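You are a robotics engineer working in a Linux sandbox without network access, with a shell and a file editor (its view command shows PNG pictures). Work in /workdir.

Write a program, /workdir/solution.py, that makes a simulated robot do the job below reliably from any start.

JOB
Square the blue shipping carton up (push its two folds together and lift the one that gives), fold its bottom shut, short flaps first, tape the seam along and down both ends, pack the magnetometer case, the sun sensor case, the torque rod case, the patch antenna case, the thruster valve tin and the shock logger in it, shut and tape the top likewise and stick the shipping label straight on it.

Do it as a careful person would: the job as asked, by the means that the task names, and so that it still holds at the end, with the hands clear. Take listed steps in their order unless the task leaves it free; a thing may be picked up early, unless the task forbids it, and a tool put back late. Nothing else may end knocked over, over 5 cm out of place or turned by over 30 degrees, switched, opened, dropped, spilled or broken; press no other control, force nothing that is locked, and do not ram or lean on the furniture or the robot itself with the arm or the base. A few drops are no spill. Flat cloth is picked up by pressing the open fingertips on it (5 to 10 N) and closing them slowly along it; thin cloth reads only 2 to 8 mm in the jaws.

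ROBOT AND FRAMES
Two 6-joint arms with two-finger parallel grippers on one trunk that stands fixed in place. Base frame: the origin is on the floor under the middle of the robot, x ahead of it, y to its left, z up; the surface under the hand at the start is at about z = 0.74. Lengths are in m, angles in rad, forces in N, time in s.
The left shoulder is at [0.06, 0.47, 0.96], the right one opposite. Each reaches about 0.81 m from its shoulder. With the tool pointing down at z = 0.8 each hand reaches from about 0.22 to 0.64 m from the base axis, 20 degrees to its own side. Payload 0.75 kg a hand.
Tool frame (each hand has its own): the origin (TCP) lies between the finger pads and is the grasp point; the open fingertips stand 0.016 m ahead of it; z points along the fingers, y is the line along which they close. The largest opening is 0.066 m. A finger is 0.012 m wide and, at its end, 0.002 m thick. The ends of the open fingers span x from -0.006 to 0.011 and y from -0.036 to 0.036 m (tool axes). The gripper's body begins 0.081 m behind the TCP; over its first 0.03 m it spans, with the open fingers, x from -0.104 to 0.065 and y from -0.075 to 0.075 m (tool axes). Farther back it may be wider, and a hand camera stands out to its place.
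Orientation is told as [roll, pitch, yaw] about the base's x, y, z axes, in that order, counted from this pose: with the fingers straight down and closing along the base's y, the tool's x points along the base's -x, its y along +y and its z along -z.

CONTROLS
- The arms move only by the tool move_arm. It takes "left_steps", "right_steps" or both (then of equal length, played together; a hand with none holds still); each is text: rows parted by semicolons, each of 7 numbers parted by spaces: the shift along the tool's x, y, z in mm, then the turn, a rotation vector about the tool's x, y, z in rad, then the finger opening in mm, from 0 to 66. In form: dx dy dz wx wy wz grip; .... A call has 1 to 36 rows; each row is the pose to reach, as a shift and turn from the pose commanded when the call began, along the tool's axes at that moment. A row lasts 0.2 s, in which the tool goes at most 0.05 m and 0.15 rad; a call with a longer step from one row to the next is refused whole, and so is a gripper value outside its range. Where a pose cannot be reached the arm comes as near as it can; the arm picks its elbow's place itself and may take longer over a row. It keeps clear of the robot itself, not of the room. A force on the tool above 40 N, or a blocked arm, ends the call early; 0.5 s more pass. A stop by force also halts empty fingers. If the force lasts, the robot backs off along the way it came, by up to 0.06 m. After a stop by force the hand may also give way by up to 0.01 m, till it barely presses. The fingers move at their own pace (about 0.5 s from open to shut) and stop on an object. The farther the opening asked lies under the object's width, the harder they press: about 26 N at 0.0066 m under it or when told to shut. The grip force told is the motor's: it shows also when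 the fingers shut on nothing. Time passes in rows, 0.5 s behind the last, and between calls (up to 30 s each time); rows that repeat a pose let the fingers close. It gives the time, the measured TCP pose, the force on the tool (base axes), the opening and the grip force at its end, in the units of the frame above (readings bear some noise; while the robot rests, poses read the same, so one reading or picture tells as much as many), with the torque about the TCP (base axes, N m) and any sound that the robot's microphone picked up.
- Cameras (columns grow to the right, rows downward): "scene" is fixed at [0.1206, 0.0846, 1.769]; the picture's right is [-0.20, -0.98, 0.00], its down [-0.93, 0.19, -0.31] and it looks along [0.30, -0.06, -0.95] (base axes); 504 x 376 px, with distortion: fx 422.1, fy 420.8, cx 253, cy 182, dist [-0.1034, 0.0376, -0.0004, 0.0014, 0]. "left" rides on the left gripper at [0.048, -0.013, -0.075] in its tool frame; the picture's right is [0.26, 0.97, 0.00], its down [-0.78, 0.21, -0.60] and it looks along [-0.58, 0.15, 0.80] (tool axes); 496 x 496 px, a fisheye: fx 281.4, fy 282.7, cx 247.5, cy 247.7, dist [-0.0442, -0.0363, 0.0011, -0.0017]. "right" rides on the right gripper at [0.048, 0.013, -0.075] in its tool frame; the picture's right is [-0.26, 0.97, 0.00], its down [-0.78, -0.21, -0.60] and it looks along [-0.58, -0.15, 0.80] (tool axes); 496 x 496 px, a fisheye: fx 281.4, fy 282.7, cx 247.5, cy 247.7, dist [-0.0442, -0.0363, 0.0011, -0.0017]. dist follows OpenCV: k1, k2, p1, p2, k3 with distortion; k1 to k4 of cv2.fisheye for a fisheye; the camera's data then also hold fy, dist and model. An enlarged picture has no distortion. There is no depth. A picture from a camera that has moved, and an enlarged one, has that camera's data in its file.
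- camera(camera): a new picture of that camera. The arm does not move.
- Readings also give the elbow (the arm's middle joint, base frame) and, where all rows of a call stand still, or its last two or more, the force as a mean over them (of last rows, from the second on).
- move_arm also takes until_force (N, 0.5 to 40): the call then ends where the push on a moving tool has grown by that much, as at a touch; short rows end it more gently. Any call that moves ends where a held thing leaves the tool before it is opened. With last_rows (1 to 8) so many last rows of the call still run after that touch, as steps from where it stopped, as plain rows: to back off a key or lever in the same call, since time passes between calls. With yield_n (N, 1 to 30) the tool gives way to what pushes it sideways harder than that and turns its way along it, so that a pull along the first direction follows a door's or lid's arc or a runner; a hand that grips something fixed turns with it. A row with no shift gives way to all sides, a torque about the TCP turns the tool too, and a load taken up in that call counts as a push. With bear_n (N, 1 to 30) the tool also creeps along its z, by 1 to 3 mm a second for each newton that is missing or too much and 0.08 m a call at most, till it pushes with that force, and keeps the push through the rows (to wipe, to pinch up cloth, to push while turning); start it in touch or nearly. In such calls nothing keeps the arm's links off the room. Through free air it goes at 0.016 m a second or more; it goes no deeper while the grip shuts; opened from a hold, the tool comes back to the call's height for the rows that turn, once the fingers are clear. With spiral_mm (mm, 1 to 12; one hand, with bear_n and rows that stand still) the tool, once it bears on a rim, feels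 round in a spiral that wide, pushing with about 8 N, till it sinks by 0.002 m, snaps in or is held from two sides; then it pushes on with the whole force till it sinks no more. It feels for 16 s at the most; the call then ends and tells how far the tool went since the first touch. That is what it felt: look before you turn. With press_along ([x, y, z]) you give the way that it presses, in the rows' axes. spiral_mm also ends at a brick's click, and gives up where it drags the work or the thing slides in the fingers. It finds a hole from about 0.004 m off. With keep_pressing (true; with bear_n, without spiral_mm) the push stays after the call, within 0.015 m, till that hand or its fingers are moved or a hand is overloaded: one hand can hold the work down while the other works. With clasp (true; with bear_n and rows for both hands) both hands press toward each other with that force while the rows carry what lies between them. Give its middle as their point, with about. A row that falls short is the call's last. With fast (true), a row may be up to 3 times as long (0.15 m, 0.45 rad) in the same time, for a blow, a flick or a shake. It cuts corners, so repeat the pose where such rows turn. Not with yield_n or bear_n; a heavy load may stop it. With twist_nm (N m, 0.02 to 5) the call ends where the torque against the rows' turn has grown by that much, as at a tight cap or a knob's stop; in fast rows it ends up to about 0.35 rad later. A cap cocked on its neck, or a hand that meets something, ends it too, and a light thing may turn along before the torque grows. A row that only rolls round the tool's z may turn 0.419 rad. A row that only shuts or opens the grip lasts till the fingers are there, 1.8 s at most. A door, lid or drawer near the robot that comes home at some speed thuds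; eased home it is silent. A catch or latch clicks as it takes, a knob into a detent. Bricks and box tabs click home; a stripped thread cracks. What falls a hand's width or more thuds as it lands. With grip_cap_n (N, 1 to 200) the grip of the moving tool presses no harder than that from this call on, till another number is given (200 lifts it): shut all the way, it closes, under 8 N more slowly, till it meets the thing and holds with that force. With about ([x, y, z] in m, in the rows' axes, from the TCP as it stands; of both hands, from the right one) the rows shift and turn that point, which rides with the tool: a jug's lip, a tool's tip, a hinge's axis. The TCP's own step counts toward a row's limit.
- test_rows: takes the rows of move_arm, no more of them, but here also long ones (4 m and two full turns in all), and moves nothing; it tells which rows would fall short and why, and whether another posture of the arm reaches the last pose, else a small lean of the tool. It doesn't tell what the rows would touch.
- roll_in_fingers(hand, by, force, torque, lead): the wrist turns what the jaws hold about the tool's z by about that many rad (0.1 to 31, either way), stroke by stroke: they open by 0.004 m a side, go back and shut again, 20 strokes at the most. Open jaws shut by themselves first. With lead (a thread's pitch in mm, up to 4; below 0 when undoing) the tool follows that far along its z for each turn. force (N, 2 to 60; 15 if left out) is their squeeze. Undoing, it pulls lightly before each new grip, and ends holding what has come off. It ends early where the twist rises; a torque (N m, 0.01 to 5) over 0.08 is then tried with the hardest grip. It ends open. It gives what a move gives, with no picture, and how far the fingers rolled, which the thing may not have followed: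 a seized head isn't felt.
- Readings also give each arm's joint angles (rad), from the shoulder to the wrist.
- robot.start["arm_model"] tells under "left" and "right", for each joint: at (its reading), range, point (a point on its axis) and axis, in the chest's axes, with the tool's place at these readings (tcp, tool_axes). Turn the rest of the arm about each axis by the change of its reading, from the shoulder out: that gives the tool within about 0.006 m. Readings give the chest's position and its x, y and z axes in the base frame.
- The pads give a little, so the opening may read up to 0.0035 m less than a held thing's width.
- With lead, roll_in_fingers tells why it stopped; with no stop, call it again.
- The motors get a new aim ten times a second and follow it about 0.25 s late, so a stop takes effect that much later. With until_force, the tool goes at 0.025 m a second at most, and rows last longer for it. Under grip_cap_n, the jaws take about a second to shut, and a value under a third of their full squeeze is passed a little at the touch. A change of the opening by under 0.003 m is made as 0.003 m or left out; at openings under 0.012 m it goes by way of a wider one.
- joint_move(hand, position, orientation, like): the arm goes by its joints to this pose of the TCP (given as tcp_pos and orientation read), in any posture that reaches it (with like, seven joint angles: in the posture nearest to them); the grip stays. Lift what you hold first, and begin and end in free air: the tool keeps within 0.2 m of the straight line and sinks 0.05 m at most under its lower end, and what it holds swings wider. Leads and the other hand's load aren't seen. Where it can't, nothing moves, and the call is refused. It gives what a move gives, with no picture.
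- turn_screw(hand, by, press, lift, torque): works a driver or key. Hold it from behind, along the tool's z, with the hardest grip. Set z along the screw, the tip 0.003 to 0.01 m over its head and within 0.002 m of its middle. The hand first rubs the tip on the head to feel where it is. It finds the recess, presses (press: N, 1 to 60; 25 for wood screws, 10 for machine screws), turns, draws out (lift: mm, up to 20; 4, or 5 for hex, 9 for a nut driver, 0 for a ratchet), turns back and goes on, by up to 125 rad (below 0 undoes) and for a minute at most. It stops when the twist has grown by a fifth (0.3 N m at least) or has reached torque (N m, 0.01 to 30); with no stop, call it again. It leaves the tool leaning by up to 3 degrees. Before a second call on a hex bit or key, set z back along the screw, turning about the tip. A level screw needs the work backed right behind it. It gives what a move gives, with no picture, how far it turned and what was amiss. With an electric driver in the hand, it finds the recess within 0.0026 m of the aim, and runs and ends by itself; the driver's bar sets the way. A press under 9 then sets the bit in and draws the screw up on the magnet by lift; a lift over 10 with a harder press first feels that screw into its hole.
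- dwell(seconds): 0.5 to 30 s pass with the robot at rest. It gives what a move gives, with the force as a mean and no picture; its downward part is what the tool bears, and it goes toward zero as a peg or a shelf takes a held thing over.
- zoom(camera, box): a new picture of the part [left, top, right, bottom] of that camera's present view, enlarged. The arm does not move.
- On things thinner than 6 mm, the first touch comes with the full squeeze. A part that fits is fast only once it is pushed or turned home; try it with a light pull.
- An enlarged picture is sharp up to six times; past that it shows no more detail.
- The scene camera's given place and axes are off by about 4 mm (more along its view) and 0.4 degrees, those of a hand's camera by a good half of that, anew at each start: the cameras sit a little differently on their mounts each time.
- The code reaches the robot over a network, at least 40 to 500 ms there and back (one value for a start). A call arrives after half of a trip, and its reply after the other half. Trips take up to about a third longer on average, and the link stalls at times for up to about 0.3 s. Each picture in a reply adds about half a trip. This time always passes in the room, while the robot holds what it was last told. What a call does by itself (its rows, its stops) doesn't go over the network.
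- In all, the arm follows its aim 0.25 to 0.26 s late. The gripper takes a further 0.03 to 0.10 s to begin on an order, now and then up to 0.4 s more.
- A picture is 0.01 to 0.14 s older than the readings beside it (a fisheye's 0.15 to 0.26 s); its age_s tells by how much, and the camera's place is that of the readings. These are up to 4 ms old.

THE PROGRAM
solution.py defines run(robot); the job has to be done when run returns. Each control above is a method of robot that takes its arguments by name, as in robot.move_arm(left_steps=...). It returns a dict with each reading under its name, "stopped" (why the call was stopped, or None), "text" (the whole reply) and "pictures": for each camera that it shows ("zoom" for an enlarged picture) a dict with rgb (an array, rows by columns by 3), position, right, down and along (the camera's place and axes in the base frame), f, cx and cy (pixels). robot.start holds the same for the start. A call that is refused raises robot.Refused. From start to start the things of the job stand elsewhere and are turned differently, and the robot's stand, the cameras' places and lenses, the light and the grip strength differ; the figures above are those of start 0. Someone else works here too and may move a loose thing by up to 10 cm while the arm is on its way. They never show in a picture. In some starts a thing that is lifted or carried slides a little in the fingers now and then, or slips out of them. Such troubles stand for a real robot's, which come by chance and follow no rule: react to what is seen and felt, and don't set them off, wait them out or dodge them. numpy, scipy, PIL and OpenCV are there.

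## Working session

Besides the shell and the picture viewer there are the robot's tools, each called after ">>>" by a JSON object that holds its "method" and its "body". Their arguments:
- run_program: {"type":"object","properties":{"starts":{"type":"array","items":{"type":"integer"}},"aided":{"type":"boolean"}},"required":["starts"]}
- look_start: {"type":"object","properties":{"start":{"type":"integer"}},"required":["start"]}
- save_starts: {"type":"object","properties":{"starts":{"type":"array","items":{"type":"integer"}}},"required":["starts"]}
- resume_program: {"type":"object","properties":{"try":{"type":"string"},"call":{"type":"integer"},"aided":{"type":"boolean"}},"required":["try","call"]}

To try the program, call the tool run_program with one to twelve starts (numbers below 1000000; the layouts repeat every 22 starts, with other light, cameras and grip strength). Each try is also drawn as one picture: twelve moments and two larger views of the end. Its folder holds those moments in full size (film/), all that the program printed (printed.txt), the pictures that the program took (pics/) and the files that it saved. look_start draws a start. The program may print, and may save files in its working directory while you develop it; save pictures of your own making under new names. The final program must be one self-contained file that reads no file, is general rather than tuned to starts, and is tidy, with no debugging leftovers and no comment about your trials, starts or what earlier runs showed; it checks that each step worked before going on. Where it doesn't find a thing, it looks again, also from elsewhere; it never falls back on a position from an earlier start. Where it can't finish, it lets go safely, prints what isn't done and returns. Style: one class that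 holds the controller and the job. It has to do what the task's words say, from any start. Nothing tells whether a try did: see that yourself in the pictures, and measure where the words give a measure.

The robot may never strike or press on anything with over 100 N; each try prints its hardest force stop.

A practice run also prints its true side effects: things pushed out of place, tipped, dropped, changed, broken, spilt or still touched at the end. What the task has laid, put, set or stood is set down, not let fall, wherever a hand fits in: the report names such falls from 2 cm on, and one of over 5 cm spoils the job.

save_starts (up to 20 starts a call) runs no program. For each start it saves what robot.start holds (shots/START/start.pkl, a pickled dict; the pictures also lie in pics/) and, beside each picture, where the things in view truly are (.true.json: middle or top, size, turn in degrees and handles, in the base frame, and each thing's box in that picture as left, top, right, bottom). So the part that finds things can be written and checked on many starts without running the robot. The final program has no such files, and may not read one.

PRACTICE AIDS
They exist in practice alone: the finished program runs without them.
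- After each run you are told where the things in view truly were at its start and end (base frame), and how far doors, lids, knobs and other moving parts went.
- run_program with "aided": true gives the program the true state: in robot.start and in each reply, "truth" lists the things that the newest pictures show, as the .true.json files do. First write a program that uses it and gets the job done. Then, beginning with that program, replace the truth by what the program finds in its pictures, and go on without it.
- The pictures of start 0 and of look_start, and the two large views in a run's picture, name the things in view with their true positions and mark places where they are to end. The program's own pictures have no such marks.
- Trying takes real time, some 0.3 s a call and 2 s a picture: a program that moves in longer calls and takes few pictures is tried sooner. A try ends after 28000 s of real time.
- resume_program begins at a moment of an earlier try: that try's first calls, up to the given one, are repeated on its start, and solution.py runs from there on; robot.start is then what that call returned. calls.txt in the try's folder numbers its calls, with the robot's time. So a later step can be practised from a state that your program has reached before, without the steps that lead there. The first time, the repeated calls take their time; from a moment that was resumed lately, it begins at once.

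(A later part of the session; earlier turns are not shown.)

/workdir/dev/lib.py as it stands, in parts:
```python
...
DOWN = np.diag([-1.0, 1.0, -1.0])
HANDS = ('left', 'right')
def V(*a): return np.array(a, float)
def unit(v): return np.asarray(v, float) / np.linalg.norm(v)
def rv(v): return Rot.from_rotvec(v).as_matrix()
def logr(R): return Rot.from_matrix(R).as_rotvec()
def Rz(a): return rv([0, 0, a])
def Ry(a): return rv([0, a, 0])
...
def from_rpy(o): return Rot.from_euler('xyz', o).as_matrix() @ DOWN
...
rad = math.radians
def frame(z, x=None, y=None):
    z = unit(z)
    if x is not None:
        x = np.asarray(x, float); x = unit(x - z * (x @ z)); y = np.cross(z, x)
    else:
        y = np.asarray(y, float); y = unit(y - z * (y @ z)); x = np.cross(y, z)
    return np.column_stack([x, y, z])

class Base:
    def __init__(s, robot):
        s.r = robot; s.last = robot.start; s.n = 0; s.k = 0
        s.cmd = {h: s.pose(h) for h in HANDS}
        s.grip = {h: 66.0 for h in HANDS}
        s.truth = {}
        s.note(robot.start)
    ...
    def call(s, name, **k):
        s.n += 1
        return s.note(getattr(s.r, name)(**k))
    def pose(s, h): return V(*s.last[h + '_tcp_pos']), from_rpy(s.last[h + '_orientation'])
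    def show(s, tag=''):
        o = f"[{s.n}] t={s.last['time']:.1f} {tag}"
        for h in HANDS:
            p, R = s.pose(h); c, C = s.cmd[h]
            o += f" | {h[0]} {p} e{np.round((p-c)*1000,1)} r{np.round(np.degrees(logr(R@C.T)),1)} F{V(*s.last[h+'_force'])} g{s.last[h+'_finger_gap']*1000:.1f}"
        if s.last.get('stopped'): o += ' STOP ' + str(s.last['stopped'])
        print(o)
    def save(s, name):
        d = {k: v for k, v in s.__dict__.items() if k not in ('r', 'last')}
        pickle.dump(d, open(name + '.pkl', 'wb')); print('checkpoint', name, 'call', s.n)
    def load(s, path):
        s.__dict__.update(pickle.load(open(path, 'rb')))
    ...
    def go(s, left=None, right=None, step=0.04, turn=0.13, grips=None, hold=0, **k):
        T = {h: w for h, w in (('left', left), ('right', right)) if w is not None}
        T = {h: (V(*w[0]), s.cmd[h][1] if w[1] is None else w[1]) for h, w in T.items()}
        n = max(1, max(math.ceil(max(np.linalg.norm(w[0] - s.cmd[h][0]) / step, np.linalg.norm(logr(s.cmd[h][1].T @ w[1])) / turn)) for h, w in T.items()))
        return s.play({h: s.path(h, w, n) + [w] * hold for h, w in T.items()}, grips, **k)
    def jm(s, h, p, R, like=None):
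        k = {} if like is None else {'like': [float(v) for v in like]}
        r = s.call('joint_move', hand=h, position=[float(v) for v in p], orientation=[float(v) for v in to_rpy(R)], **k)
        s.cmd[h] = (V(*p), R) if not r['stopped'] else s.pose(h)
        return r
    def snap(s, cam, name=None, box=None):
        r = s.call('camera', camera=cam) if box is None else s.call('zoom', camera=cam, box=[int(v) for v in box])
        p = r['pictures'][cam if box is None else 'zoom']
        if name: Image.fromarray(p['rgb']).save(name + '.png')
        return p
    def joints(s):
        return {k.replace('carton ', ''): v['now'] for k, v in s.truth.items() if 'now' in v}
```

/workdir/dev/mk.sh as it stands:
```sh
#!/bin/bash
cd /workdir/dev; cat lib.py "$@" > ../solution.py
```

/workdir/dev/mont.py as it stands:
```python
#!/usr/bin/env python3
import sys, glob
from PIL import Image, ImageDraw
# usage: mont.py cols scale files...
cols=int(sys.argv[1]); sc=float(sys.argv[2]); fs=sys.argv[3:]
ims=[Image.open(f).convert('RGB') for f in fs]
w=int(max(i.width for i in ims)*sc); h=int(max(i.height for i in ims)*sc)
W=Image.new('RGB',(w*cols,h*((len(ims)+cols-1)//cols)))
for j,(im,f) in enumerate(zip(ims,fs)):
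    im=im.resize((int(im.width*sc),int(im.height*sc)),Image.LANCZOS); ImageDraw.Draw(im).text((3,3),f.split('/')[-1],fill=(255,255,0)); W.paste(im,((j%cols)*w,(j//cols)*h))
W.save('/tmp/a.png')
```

View /tmp/a.png

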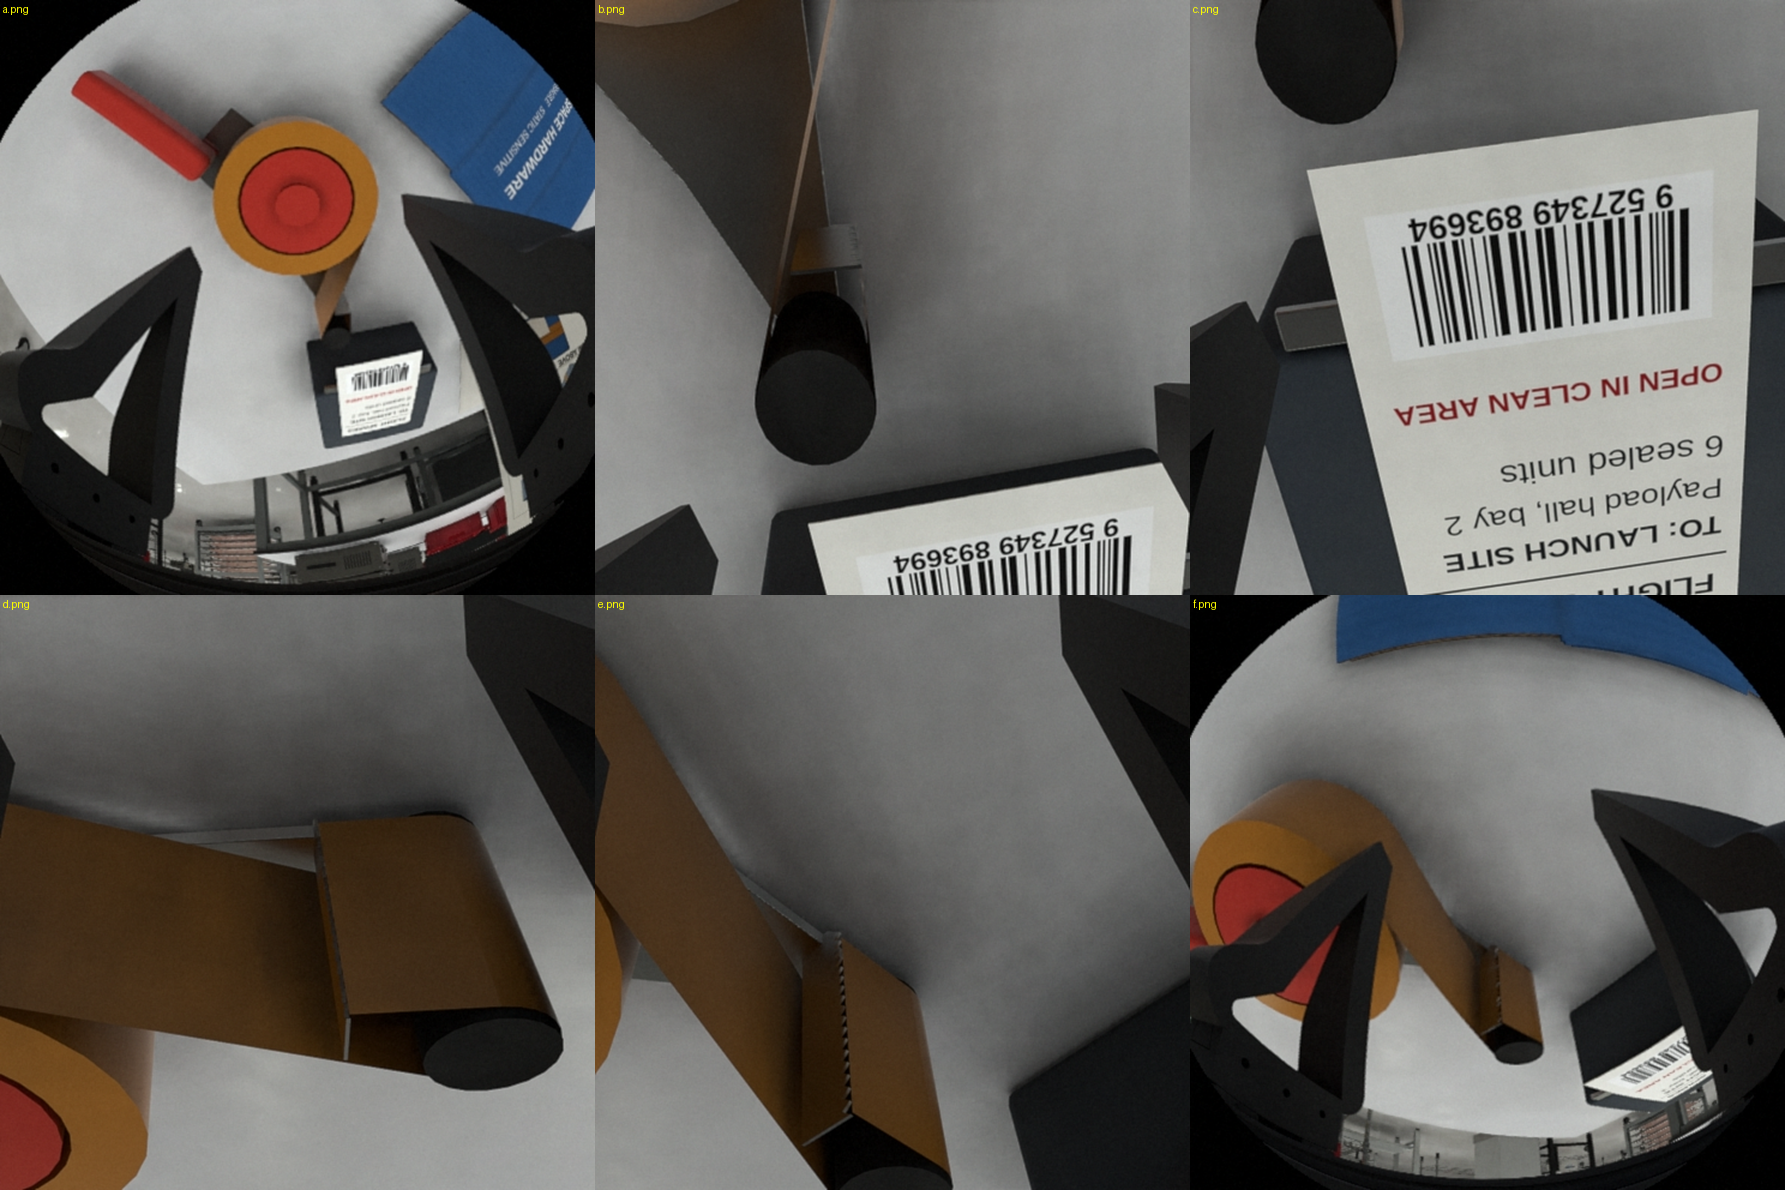

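```bash
cd /workdir/dev; cat >> lib.py <<'EOF'

# ---- arm kinematics; q = azimuth, shoulder, elbow, forearm roll, wrist bend, tool roll (right-handed for both arms)
SHOULDER = {'left': V(0.06, 0.47, 0.96), 'right': V(0.06, -0.47, 0.96)}
SIGN = {'left': V(-1, 1, 1, -1, 1, -1), 'right': V(1, 1, 1, 1, 1, 1)}
UPPER, FORE, HAND, CRANK = math.hypot(0.3, 0.06), 0.3, 0.1997, math.atan2(0.06, 0.3)
LO = V(-3.054, -1.815, 0.035, -3.054, -1.833, -3.054); HI = V(3.054, 1.222, 3.107, 3.054, 2.199, 3.054)
def chain(h, q):
    A = Rz(q[0]); B = A @ Ry(q[1]); C = B @ Ry(q[2]); D = C @ Rz(q[3]); E = D @ Ry(q[4]); F = E @ Rz(q[5])
    el = SHOULDER[h] + B @ V(0.06, 0, 0.3); wr = el + C[:, 2] * FORE
    return el, wr, wr + F[:, 2] * HAND, F, [A[:, 2], A[:, 1], A[:, 1], C[:, 2], D[:, 1], E[:, 2]]
def fk(h, q):
    c = chain(h, q); return c[2], c[3]
def jac(h, q):
    el, wr, p, R, ax = chain(h, q); o = [SHOULDER[h], SHOULDER[h], el, wr, wr, wr]
    return np.array([[*np.cross(a, p - b), *a] for a, b in zip(ax, o)]).T
def wrap(a): return (np.asarray(a) + math.pi) % (2 * math.pi) - math.pi
def ik_all(h, p, R):
    w = np.asarray(p) - R[:, 2] * HAND - SHOULDER[h]; d = np.linalg.norm(w)
    if d > UPPER + FORE - 0.002 or d < 0.05: return []
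    q0 = math.atan2(w[1], w[0]); a = math.atan2(math.hypot(w[0], w[1]), w[2])
    b = math.acos((UPPER ** 2 + d * d - FORE ** 2) / (2 * UPPER * d)); e = math.pi - math.acos((UPPER ** 2 + FORE ** 2 - d * d) / (2 * UPPER * FORE))
    q1 = a - b - CRANK; q2 = e + CRANK
    M = (Rz(q0) @ Ry(q1 + q2)).T @ R
    q4 = math.acos(np.clip(M[2, 2], -1, 1)); q3 = math.atan2(M[1, 2], M[0, 2]); q5 = math.atan2(M[2, 1], -M[2, 0])
    return [V(q0, q1, q2, q3, q4, q5), V(q0, q1, q2, wrap(q3 + math.pi), -q4, wrap(q5 + math.pi))]
def ik(h, p, R, near=None):
    Q = ik_all(h, p, R)
    if near is None: near = V(0, 0, 1.5, 0, 1.4, 0)
    Q = [near + wrap(q - near) for q in Q]
    return min(Q, key=lambda q: np.abs(q - near).sum()) if Q else None
def margin(q): return -9 if q is None else float(np.minimum(q - LO, HI - q).min())
def qread(r, h): return np.delete(V(*r[h + '_joint angles']), 2) * SIGN[h]
EOF
python3 - <<'EOF'
exec(open('lib.py').read())
for i in (0,3,7):
  s=pickle.load(open(f'../shots/{i}/start.pkl','rb'))
  for h in HANDS:
    q=qread(s,h); p,R=fk(h,q); print(q, (p-s[h+'_tcp_pos'])*1000, np.degrees(logr(R@from_rpy(s[h+'_orientation']).T)), ik(h,V(*s[h+'_tcp_pos']),from_rpy(s[h+'_orientation']))-q)
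EOF
cat > e2.py <<'EOF'
def run(robot):
    s = Base(robot); rng=np.random.default_rng(1); log=[]
    def rec(tag):
        log.append(dict(tag=tag,cmd={h:s.cmd[h] for h in HANDS},r={k:v for k,v in s.last.items() if k not in ('pictures','text')}))
    rec('start')
    for i in range(40):
        T={}
        for h,sg in (('left',1),('right',-1)):
            while True:
                p=V(rng.uniform(.3,.55),sg*rng.uniform(.16,.45),rng.uniform(.88,1.1))
                R=Rz(-sg*rng.uniform(0,1.4))@Ry(-rng.uniform(0,1.2))@DOWN@Rz(rng.uniform(-1,1))
                q=ik(h,p,R)
                if margin(q)>0.2 and q[4]>0.35 and abs(q[3])<1.5: break
            T[h]=(p,R)
        s.go(**T); rec('big')
        if i%4==0: s.call('dwell',seconds=1.0); rec('dwell')
        if i%2==0:
          for j in range(2):
            T={h:(s.cmd[h][0]+rng.uniform(-1,1,3)*0.015,s.cmd[h][1]) for h in HANDS}
            s.go(**T); rec('small')
    pickle.dump(log,open('log.pkl','wb'))
    print(s.last['time'])
EOF
./mk.sh e2.py
```

```text
[-0.576  0.267  1.463 -0.     1.428 -0.574] [ 0.081 -0.085 -0.493] [-0.005  0.216  0.004] [-0.001 -0.003  0.002  0.002 -0.003 -0.001]
[1.065 0.367 1.004 0.    1.782 1.063] [ 0.245  0.582 -0.153] [0.059 0.089 0.113] [ 0.001 -0.003  0.003 -0.002 -0.001  0.002]
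[-0.876  0.122  1.422 -0.     1.607 -0.876] [0.3   0.076 0.015] [ 0.013 -0.056  0.001] [-0.    -0.     0.    -0.001  0.    -0.   ]
[1.056 0.293 1.215 0.    1.648 1.054] [0.244 0.315 0.232] [-0.03   0.007  0.112] [ 0.    -0.002  0.004  0.    -0.002  0.002]
[-0.419 -0.168  1.953 -0.     1.367 -0.417] [ 0.301 -0.278  0.349] [ 0.012  0.03  -0.114] [ 0.    -0.001  0.003 -0.    -0.002 -0.002]
[ 1.079  0.449  1.307 -0.002  1.4    1.079] [-0.056  0.235 -0.002] [-0.093  0.061  0.019] [-0.    -0.002  0.003 -0.    -0.003  0.   ]
```

>>> {"method": "run_program", "body": {"starts": [0]}}

```text
start 0: the program ran to its end; ended at 160 s after 90 calls; force stops 0; side effects: none; picture: runs/005_start0/film.png
truly, at the start (base frame, m): blue shipping carton middle [0.391, -0.018, 0.742], turned -96.0 degrees; magnetometer case middle [0.532, 0.235, 0.754], turned -41.0 degrees; blue shipping carton inside top [0.346, -0.013, 0.828], turned -96.0 degrees; sun sensor case middle [0.585, 0.082, 0.753], turned 87.0 degrees; torque rod case middle [0.401, 0.359, 0.754], turned -23.0 degrees; patch antenna case middle [0.442, 0.157, 0.751], turned 100.0 degrees; thruster valve tin middle [0.304, 0.316, 0.756], turned 8.0 degrees; shock logger middle [0.334, 0.212, 0.75], turned 44.0 degrees; shipping label middle [0.658, -0.363, 0.815], turned -92.0 degrees; blue shipping carton left wall middle [0.394, 0.017, 0.749], turned to 2.0 degrees (shut 90.0, open 0.0); blue shipping carton left top flap middle [0.484, 0.008, 0.749], turned to 0.0 degrees (shut 90.0, open 0.0); blue shipping carton left bottom flap middle [0.305, 0.026, 0.749], turned to 0.0 degrees (shut 90.0, open 0.0); blue shipping carton back bottom flap middle [0.28, -0.177, 0.752], turned to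 0.0 degrees (shut 90.0, open 0.0); blue shipping carton front bottom flap middle [0.297, -0.008, 0.742], turned to 0.0 degrees (shut 90.0, open 0.0); blue shipping carton back wall middle [0.374, -0.187, 0.752], turned to 178.0 degrees (shut 90.0, open 0.0); blue shipping carton front top flap middle [0.484, -0.027, 0.742], turned to 0.0 degrees (shut 90.0, open 0.0)
truly, at the end (base frame, m): blue shipping carton middle [0.391, -0.018, 0.742], turned -96.0 degrees; magnetometer case middle [0.532, 0.235, 0.754], turned -41.0 degrees; blue shipping carton inside top [0.346, -0.013, 0.828], turned -96.0 degrees; sun sensor case middle [0.585, 0.082, 0.753], turned 87.0 degrees; torque rod case middle [0.401, 0.359, 0.754], turned -23.0 degrees; patch antenna case middle [0.442, 0.157, 0.751], turned 100.0 degrees; thruster valve tin middle [0.304, 0.316, 0.756], turned 8.0 degrees; shock logger middle [0.334, 0.212, 0.75], turned 44.0 degrees; shipping label middle [0.658, -0.363, 0.815], turned -92.0 degrees; red tape gun middle [0.417, -0.404, 0.769], turned 27.0 degrees; label feeder middle [0.684, -0.363, 0.777], turned -92.0 degrees; blue shipping carton right top flap middle [0.46, -0.231, 0.745], turned to -0.0 degrees (shut 90.0, open 0.0); blue shipping carton back top flap middle [0.467, -0.196, 0.752], turned to 0.0 degrees (shut 90.0, open 0.0); blue shipping carton back wall middle [0.374, -0.187, 0.752], turned to 178.0 degrees (shut 90.0, open 0.0); blue shipping carton back bottom flap middle [0.28, -0.177, 0.752], turned to 0.0 degrees (shut 90.0, open 0.0); blue shipping carton left top flap middle [0.484, 0.008, 0.749], turned to 0.0 degrees (shut 90.0, open 0.0)
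truly, parts that move: blue shipping carton left wall turns from 90 (shut) to 0 (open) degrees: 2 at the start, 2 to 2 on the way, 2 at the end; blue shipping carton left top flap turns from 90 (shut) to 0 (open) degrees: 0 at the start, 0 to 0 on the way, 0 at the end; blue shipping carton left bottom flap turns from 90 (shut) to 0 (open) degrees: 0 at the start, 0 to 0 on the way, 0 at the end; blue shipping carton back bottom flap turns from 90 (shut) to 0 (open) degrees: 0 at the start, 0 to 0 on the way, 0 at the end; blue shipping carton front bottom flap turns from 90 (shut) to 0 (open) degrees: 0 at the start, 0 to 0 on the way, 0 at the end; blue shipping carton back wall turns from 90 (shut) to 0 (open) degrees: 178 at the start, 178 to 178 on the way, 178 at the end; blue shipping carton front top flap turns from 90 (shut) to 0 (open) degrees: 0 at the start, 0 to 0 on the way, 0 at the end; blue shipping carton back top flap turns from 90 (shut) to 0 (open) degrees: 0 at the start, 0 to 0 on the way, 0 at the end
159.4
```

```bash
cd /workdir/dev; python3 - <<'EOF'
exec(open('lib.py').read())
import glob
L=pickle.load(open(sorted(glob.glob('../runs/*/log.pkl'))[-1],'rb'))
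h='right'; prev=None
for l in L[:34]:
    q=qread(l['r'],h); qc=ik(h,*l['cmd'][h],near=q)
    p=V(*l['r'][h+'_tcp_pos'])
    if prev is not None: print(l['tag'][:3].ljust(3), 'dq',np.round((q-prev)*1000).astype(int),'e',np.round((q-qc)*1000).astype(int),'ep',np.round((p-l['cmd'][h][0])*1000,1),l['r'][h+'_force'],l['r']['stopped'] or '')
    prev=q
EOF
```

```text
big dq [ -494  -322   966  -977 -1286   290] e [  3  -5  -7  21   4 -10] ep [-0.5  1.6  3.3] [0.8, 1.0, 2.4] 
dwe dq [-2  2  4 -6 -6  5] e [ 1 -3 -3 15 -2 -5] ep [-0.3  1.3  2.6] [1.2, 0.9, 1.7] 
sma dq [-24  -2  30 -15 -27   3] e [ 2 12 -5 13 -2 -4] ep [ 0.5  2.  -4.3] [2.9, 2.9, 0.8] 
sma dq [  5 -26   1  61  22 -64] e [ -2  24   1   9 -11   2] ep [  1.1   1.2 -12. ] [1.8, 1.1, -1.7] 
big dq [  -77   -28  -104  1571   227 -1449] e [ -2 -10  10   5  -3  -4] ep [-1.7 -1.9  1. ] [-5.5, -1.7, -1.1] 
big dq [   5  -26 -147 -442  148  342] e [ -9  22  10  21  -1 -17] ep [  0.3  -0.6 -13.6] [2.3, -0.6, -2.0] 
sma dq [-29   0 -37  12  30 -26] e [-2 13 13 12 -8 -6] ep [ -0.5   0.2 -10.4] [-1.5, -0.3, -3.1] 
sma dq [  8  21 -50  -7   5  12] e [ -9 -14  17  17  -6 -14] ep [-2.9 -3.1  0.4] [-5.4, -3.4, -3.0] 
big dq [  56   96  167 -843 -335 1587] e [ -6  -9  -6  29 -10 -17] ep [0.1 0.9 5.7] [-0.3, -0.7, 0.7] 
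big dq [  124   239  -645   470   653 -1691] e [ -6 -10   7  11  -4  -2] ep [-1.  -1.8  2.4] [-7.7, -5.4, -3.2] 
dwe dq [ 0  2 -2  0  2  0] e [-6 -8  5 11 -2 -2] ep [-0.8 -1.5  2.7] [-5.0, -4.9, -3.1] 
sma dq [  7 -23  85  -6 -30   8] e [ -6  31 -10  11   4 -10] ep [  3.    1.3 -12.5] [6.8, 4.3, 1.8] 
sma dq [  0  -3 -12   0   0   0] e [-5 -3 16 10 -3 -7] ep [-2.  -1.8 -4.2] [-4.3, -3.0, -2.5] 
big dq [-147  197   42   63 -120  878] e [ -1  -3  -2  16   7 -14] ep [-2.1  1.3  2. ] [-5.7, -2.3, -0.7] 
big dq [ 329 -571  829  -75 -306 -291] e [-4 20 -8 10 -1  0] ep [ 1.3  1.2 -5.1] [3.6, 3.3, -0.1] 
sma dq [ -7   0 -31  12  37 -32] e [ 2 16 12  7 -8 -4] ep [-3.  -0.9 -9.4] [-0.5, -0.5, -3.3] 
sma dq [-20  -2  26   4 -33 -15] e [ 0 17 -7 10  3 -6] ep [-0.1  1.8 -4.3] [3.3, 4.1, -0.1] 
big dq [ -460   603  -916   307   548 -1027] e [ 0 -1  6 14 -4 -4] ep [-1.6  1.8 -0.4] [-6.8, -2.5, -2.1] 
big dq [-123 -582  750   30 -510  985] e [ -6  23  -2  25   1 -22] ep [ 0.6  1.9 -8.7] [5.5, 1.9, 1.1] 
dwe dq [ 0 -1  2  0  0  0] e [ -6  22   0  25   1 -22] ep [ 0.2  1.4 -8.7] [6.1, 1.2, -0.2] 
sma dq [ 13  -6  15  -9 -14  19] e [ -8  22  -4  24   2 -22] ep [ 1.1 -0.1 -7.6] [6.6, 0.7, 0.8] 
sma dq [ 40   0   4 -17 -19  49] e [-11   4  -3  32   8 -27] ep [-0.3 -0.5 -0.9] [1.5, 0.7, 2.6] 
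big dq [   12   208  -323   719  -131 -1466] e [-2 -8 11 14  2 -5] ep [-2.9 -0.9  0.4] [-5.6, -1.3, -0.9] 
big dq [-635 -534  665 -150  586 -641] e [ -5  27  -2  26   2 -17] ep [ 3.   1.9 -2.5] [4.3, -1.6, 0.1] 
sma dq [-44  -2 -33 -14  62  -5] e [ -9  20  16  24   4 -21] ep [-1.5  2.4 -7.1] [-0.1, 0.9, -3.6] 
sma dq [-17  25  -2   1 -16 -42] e [-10   2  10  17  16 -19] ep [-3.1  2.2 -1.3] [-2.6, 0.7, -0.2] 
big dq [  199   658  -597   531   -16 -1319] e [-5  0 11  9  1  0] ep [-1.7 -1.4 -1.4] [-6.8, 1.0, -0.5] 
big dq [ 857 -472  339 -894 -616 1432] e [-13  16  12  35   6 -32] ep [ -0.9  -2.4 -11.5] [-0.5, 0.1, -2.9] 
dwe dq [ 3 -1 -4 -7  0  4] e [-10  15   8  28   6 -28] ep [ -0.9  -1.5 -10.2] [0.5, -0.6, -2.3] 
sma dq [-28 -23  53  48 -24 -70] e [ -4  18  -7  23  13 -22] ep [ 0.4  1.8 -4.4] [4.4, 3.1, 0.8] 
sma dq [-35   2  19  57 -39 -84] e [  0 -17  -3  11   7  -9] ep [-2.1  0.3  7.6] [0.1, 1.2, 2.7] 
big dq [-166    2  146  103  227 -412] e [ -5   8  -9  23   0 -17] ep [2.  2.6 1.6] [3.7, 1.6, 0.4] 
big dq [-457  466  -57  873   80  529] e [  4  -1   9  13  17 -13] ep [-4.2  4.3  1.5] [-4.3, -0.5, 1.7] 
```

```bash
cd /workdir/dev; cat > fit1.py <<'EOF'
exec(open('lib.py').read())
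import glob,sys
L=pickle.load(open(sys.argv[1],'rb'))
for h in HANDS:
    X=[];E=[];prev=None;pc=None;F=[]
    for l in L:
        q=qread(l['r'],h); qc=ik(h,*l['cmd'][h],near=q)
        p=V(*l['r'][h+'_tcp_pos']); R=from_rpy(l['r'][h+'_orientation'])
        F.append(np.r_[p-fk(h,q)[0],logr(R@fk(h,q)[1].T)])
        q=ik(h,p,R,near=q)
        if prev is not None and l['tag']!='dwell':
            el,wr,p,R,ax=chain(h,q); g=V(0,0,-1)
            o=[SHOULDER[h],SHOULDER[h],el,wr,wr,wr]
            X.append([[np.clip((q-prev)[j]/0.01,-1,1), np.cross(p-R[:,2]*0.1-o[j],g)@ax[j], np.cross(R[:,0],g)@ax[j], 1] for j in range(6)]); E.append(q-qc)
        prev=q
    X=np.array(X);E=np.array(E)
    print(h,'fk err',np.mean(F,0)*1000,np.std(F,0)*1000)
    for j in range(6):
        c,*_=np.linalg.lstsq(X[:,j],E[:,j],rcond=None); print(j,c*1000,'rms',E[:,j].std()*1000,'->',(E[:,j]-X[:,j]@c).std()*1000)
EOF
python3 fit1.py ../runs/005_start0/log.pkl
```

```text
left fk err [-0.345  0.133  0.052 -0.731 -0.326  0.736] [0.275 0.313 0.374 0.855 1.146 1.077]
0 [-2.956  0.     0.     2.898] rms 4.398436720515968 -> 3.3604305654363884
1 [-12.06   16.466   1.31   -5.896] rms 13.019402942729192 -> 8.673904993622275
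2 [-7.906 23.855  3.313 -1.256] rms 9.353709236430554 -> 5.607410795927298
3 [  -3.909 -143.103   -1.459   -5.303] rms 8.75205866809077 -> 7.707072818536302
4 [ -3.585 -24.342   2.123   3.772] rms 6.102945212635383 -> 5.143695819831805
5 [-4.034  0.     5.278  5.644] rms 8.441118478638927 -> 7.302395521585032
right fk err [-0.301 -0.161  0.042  0.815 -0.402 -0.769] [0.243 0.275 0.397 1.062 1.206 1.084]
0 [-3.342  0.     0.    -5.473] rms 5.072046868954792 -> 3.9713870590114624
1 [-12.042   1.245   0.293   3.103] rms 14.711610158575173 -> 10.653217920699248
2 [-8.106 16.735  0.205  0.612] rms 9.556214928511455 -> 5.83562150518465
3 [-3.589 -0.497  4.505 17.316] rms 9.489188029286437 -> 8.638742288095758
4 [  -4.275 -105.039    2.518    5.248] rms 7.32937389159619 -> 5.547811268022979
5 [ -4.758   0.     -2.298 -12.824] rms 9.61952331989896 -> 8.53473103997764
```

```bash
cd /workdir/dev; cat >> lib.py <<'EOF'

def project(c, P):
    P = np.atleast_2d(np.asarray(P, float)) - c['position']
    x, y, z = P @ c['right'], P @ c['down'], P @ c['along']
    m = c.get('model'); d = c.get('dist')
    if m == 'fisheye':
        r = np.hypot(x, y) + 1e-12; t = np.arctan2(r, z); k = t * (1 + d[0] * t**2 + d[1] * t**4 + d[2] * t**6 + d[3] * t**8) / r
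        u, v = x * k, y * k
    else:
        u, v = x / z, y / z
        if m == 'radial':
            r2 = u * u + v * v; k = 1 + d[0] * r2 + d[1] * r2**2 + d[4] * r2**3
            u, v = u * k + 2 * d[2] * u * v + d[3] * (r2 + 2 * u * u), v * k + d[2] * (r2 + 2 * v * v) + 2 * d[3] * u * v
    return np.column_stack([c['cx'] + c['f'] * u, c['cy'] + c.get('fy', c['f']) * v])
def rays(c, uv):
    uv = np.atleast_2d(np.asarray(uv, float)); m = c.get('model'); d = c.get('dist')
    u, v = (uv[:, 0] - c['cx']) / c['f'], (uv[:, 1] - c['cy']) / c.get('fy', c['f']); w = np.ones_like(u)
    if m == 'fisheye':
        r = np.hypot(u, v) + 1e-12; t = r.copy()
        for _ in range(12): t = np.minimum(r / (1 + d[0] * t**2 + d[1] * t**4 + d[2] * t**6 + d[3] * t**8), 1.4)
        u, v, w = u / r * np.sin(t), v / r * np.sin(t), np.cos(t)
    elif m == 'radial':
        u, v = cv2.undistortPoints(np.column_stack([u, v])[:, None], np.eye(3), np.asarray(d))[:, 0].T
    D = np.outer(u, c['right']) + np.outer(v, c['down']) + np.outer(w, c['along'])
    return D / np.linalg.norm(D, axis=1)[:, None]
def onplane(c, uv, z):
    D = rays(c, uv); return c['position'] + D * ((z - c['position'][2]) / D[:, 2])[:, None]
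def boxat(c, p, r):
    u = project(c, p)[0]; k = c['f'] * r / np.linalg.norm(np.asarray(p) - c['position'])
    H, W = c['rgb'].shape[:2]
    return [max(0, u[0] - k * W / H), max(0, u[1] - k), min(W - 1, u[0] + k * W / H), min(H - 1, u[1] + k)]
def settle(s, tol=0.002, tries=3, gain=1.0, **T):
    for _ in range(tries):
        G = {}
        for h, (p, R) in T.items():
            a, A = s.pose(h); c, C = s.cmd[h]
            if np.linalg.norm(p - a) > tol: G[h] = (c + gain * (p - a), rv(0.7 * logr(R @ A.T)) @ C)
        if not G: break
        s.go(**G)
Base.settle = settle
def view(s, name, p, r=0.25): return s.snap('scene', name, boxat(s.scene, p, r))
Base.view = view
EOF
sed -i 's/        s.truth = {}/        s.truth = {}; s.scene = robot.start.get("pictures", {}).get("scene")/' lib.py
cat > e3.py <<'EOF'
def run(robot):
    s = Base(robot)
    def shot(name,h):
        p,R=s.pose(h); pic=s.view(name,p-R[:,2]*0.09,0.15)
        im=pic['rgb'].copy(); im=(255*(im/255.)**0.5).astype(np.uint8)
        im=cv2.resize(im,None,fx=2,fy=2)
        for a in np.arange(-0.2,0.03,0.02):
          for b in np.arange(-0.16,0.17,0.02):
            ax=0 if abs(R[2,0])<0.5 else 1
            u=project(pic,p+R[:,2]*a+R[:,ax]*b)[0]*2+0.5
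            cv2.circle(im,(int(u[0]),int(u[1])),4 if abs(a)<1e-6 and abs(b)<1e-6 else 1,(255,0,0),-1)
        Image.fromarray(im).save(name+'.png')
    P=V(0.42,0.0,1.05); z=unit(V(0.6,1,0)); 
    s.jm('left',(0.3,0.5,1.05),DOWN)
    d=unit(P-s.scene['position']); z=unit(z-d*(z@d))
    s.jm('right',P,frame(z,x=d)); s.show(); shot('a','right')
    s.jm('right',P,frame(z,y=d)); s.show(); shot('b','right')
    s.go(right=s.cmd['right'],grips={'right':0},hold=2); s.show()
    s.jm('right',P,frame(z,x=d)); s.show(); shot('c','right')
    s.snap('right','d')
EOF
./mk.sh e3.py
```

```text
(no output)
```

>>> {"method": "run_program", "body": {"starts": [0]}}

```text
start 0: the program ran to its end; ended at 14 s after 9 calls; force stops 0; side effects: none; picture: runs/006_start0/film.png
truly, at the start (base frame, m): blue shipping carton middle [0.391, -0.018, 0.742], turned -96.0 degrees; magnetometer case middle [0.532, 0.235, 0.754], turned -41.0 degrees; blue shipping carton inside top [0.346, -0.013, 0.828], turned -96.0 degrees; sun sensor case middle [0.585, 0.082, 0.753], turned 87.0 degrees; torque rod case middle [0.401, 0.359, 0.754], turned -23.0 degrees; patch antenna case middle [0.442, 0.157, 0.751], turned 100.0 degrees; thruster valve tin middle [0.304, 0.316, 0.756], turned 8.0 degrees; shock logger middle [0.334, 0.212, 0.75], turned 44.0 degrees; shipping label middle [0.658, -0.363, 0.815], turned -92.0 degrees; blue shipping carton left wall middle [0.394, 0.017, 0.749], turned to 2.0 degrees (shut 90.0, open 0.0); blue shipping carton left top flap middle [0.484, 0.008, 0.749], turned to 0.0 degrees (shut 90.0, open 0.0); blue shipping carton left bottom flap middle [0.305, 0.026, 0.749], turned to 0.0 degrees (shut 90.0, open 0.0); blue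 shipping carton back bottom flap middle [0.28, -0.177, 0.752], turned to 0.0 degrees (shut 90.0, open 0.0); blue shipping carton front bottom flap middle [0.297, -0.008, 0.742], turned to 0.0 degrees (shut 90.0, open 0.0); blue shipping carton back wall middle [0.374, -0.187, 0.752], turned to 178.0 degrees (shut 90.0, open 0.0); blue shipping carton front top flap middle [0.484, -0.027, 0.742], turned to 0.0 degrees (shut 90.0, open 0.0)
truly, at the end (base frame, m): blue shipping carton middle [0.391, -0.018, 0.742], turned -96.0 degrees; magnetometer case middle [0.532, 0.235, 0.754], turned -41.0 degrees; blue shipping carton inside top [0.346, -0.013, 0.828], turned -96.0 degrees; sun sensor case middle [0.585, 0.082, 0.753], turned 87.0 degrees; torque rod case middle [0.401, 0.359, 0.754], turned -23.0 degrees; patch antenna case middle [0.442, 0.157, 0.751], turned 100.0 degrees; thruster valve tin middle [0.304, 0.316, 0.756], turned 8.0 degrees; shock logger middle [0.334, 0.212, 0.75], turned 44.0 degrees; shipping label middle [0.658, -0.363, 0.815], turned -92.0 degrees; blue shipping carton left wall middle [0.394, 0.017, 0.749], turned to 2.0 degrees (shut 90.0, open 0.0); blue shipping carton left top flap middle [0.484, 0.008, 0.749], turned to 0.0 degrees (shut 90.0, open 0.0); blue shipping carton front top flap middle [0.484, -0.027, 0.742], turned to 0.0 degrees (shut 90.0, open 0.0); blue shipping carton left bottom flap middle [0.305, 0.026, 0.749], turned to 0.0 degrees (shut 90.0, open 0.0); blue shipping carton front bottom flap middle [0.297, -0.008, 0.742], turned to 0.0 degrees (shut 90.0, open 0.0); blue shipping carton back wall middle [0.374, -0.187, 0.752], turned to 178.0 degrees (shut 90.0, open 0.0); blue shipping carton back top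 flap middle [0.467, -0.196, 0.752], turned to 0.0 degrees (shut 90.0, open 0.0)
truly, parts that move: blue shipping carton left wall turns from 90 (shut) to 0 (open) degrees: 2 at the start, 2 to 2 on the way, 2 at the end; blue shipping carton left top flap turns from 90 (shut) to 0 (open) degrees: 0 at the start, 0 to 0 on the way, 0 at the end; blue shipping carton left bottom flap turns from 90 (shut) to 0 (open) degrees: 0 at the start, 0 to 0 on the way, 0 at the end; blue shipping carton back bottom flap turns from 90 (shut) to 0 (open) degrees: 0 at the start, 0 to 0 on the way, 0 at the end; blue shipping carton front bottom flap turns from 90 (shut) to 0 (open) degrees: 0 at the start, 0 to 0 on the way, 0 at the end; blue shipping carton back wall turns from 90 (shut) to 0 (open) degrees: 178 at the start, 178 to 178 on the way, 178 at the end; blue shipping carton front top flap turns from 90 (shut) to 0 (open) degrees: 0 at the start, 0 to 0 on the way, 0 at the end; blue shipping carton back top flap turns from 90 (shut) to 0 (open) degrees: 0 at the start, 0 to 0 on the way, 0 at the end
[2] t=5.4  | l [0.302 0.499 1.044] e[ 2.2 -0.9 -5.6] r[-0.2  1.1  0. ] F[ 4.6 -0.4  0.5] g66.1 | r [0.42  0.001 1.046] e[ 0.3  1.4 -4.2] r[-0.6  0.5  0. ] F[1.1 1.3 2.8] g66.1
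[4] t=8.1  | l [0.302 0.499 1.044] e[ 1.8 -0.8 -5.8] r[-0.2  1.1  0. ] F[ 4.  -0.5  0.7] g66.1 | r [0.421 0.001 1.046] e[ 0.8  0.6 -4.3] r[-0.5  0.4 -0.2] F[0.5 1.2 2.3] g66.1
[6] t=10.5  | l [0.302 0.499 1.044] e[ 1.6 -0.7 -6. ] r[-0.1  1.1  0. ] F[2.5 0.  0. ] g66.1 | r [0.421 0.    1.044] e[ 0.6  0.4 -5.5] r[-0.7  0.2 -0.2] F[ 0.9 -0.5  1.4] g0.0
[7] t=12.5  | l [0.301 0.499 1.044] e[ 1.5 -0.7 -6.1] r[-0.1  1.1  0. ] F[2.8 0.1 0.2] g66.1 | r [0.42  0.    1.044] e[ 0.1  0.4 -5.9] r[-0.9 -0.2 -0.1] F[-0.2  0.7  2.4] g0.0
```

```bash
cd /workdir; d=$(ls -d runs/* | tail -1);  dev/mont.py 2 0.9 $d/[a-g].png
```

```text
(no output)
```

View /tmp/a.png

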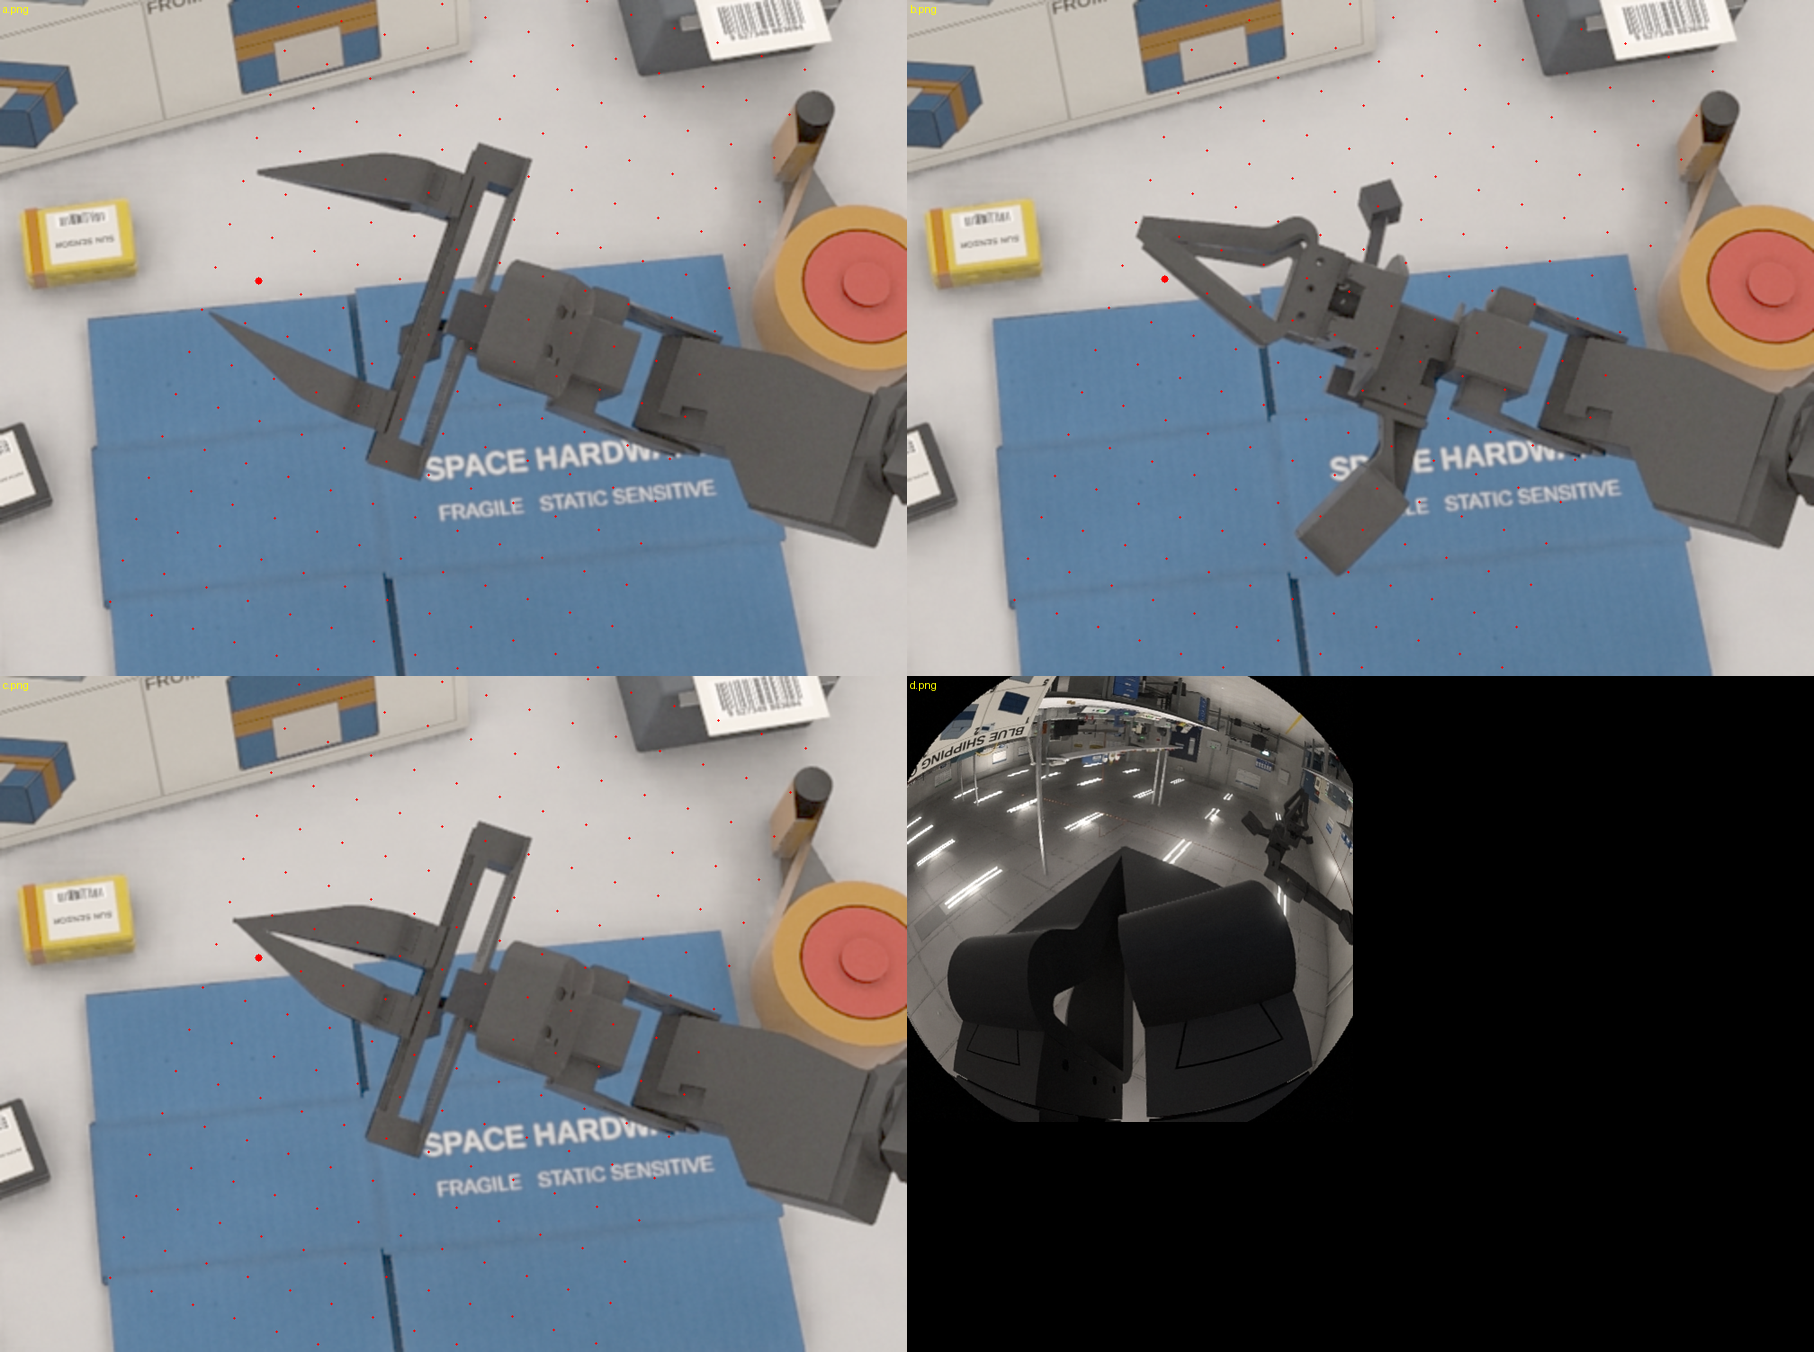

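```bash
cd /workdir/dev; cat >> lib.py <<'EOF'
UP = V(0, 0, 1)
def at(tip, R): return (np.asarray(tip, float) - 0.016 * R[:, 2], R)
def tip(s, h):
    p, R = s.pose(h); return p + 0.016 * R[:, 2]
Base.tip = tip
def state(s, tag=''):
    c = s.truth.get('carton'); print(tag, 'carton', c['centre'], c['yaw'], c['tilt'], s.joints())
Base.state = state
EOF
cat > e4.py <<'EOF'
def run(robot):
    s = Base(robot)
    c=s.truth['carton']; C=V(*c['centre']); C[2]=0.74; a=rad(c['yaw']); ex=V(math.cos(a),math.sin(a),0); ey=np.cross(UP,ex)
    tl=rad(42); tr=rad(45)
    RL=frame(ex*math.sin(tl)-UP*math.cos(tl), y=-ex); RR=frame(-ex*math.sin(tr)-UP*math.cos(tr), y=-ex)
    L=C-ex*0.135; Rr=C+ex*0.305
    print(ik('left',*at(L,RL)), ik('right',*at(Rr,RR)))
    s.go(left=at(L+UP*0.12,RL),right=at(Rr+UP*0.2,RR),grips={'left':0,'right':0}); s.show()
    s.go(left=at(L+UP*0.02,RL),right=at(Rr+UP*0.02,RR)); s.show()
    s.settle(left=at(L+UP*0.02,RL),right=at(Rr+UP*0.02,RR)); s.show()
    s.view('a',C+ex*0.08,0.22)
    for h in HANDS:
        s.go(**{h:(s.cmd[h][0]-UP*0.04,None)},until_force=4); s.show(); print(s.tip(h))
    s.snap('left','b'); s.snap('right','c')
    s.save('c1')
EOF
./mk.sh e4.py
```

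```text
(no output)
```

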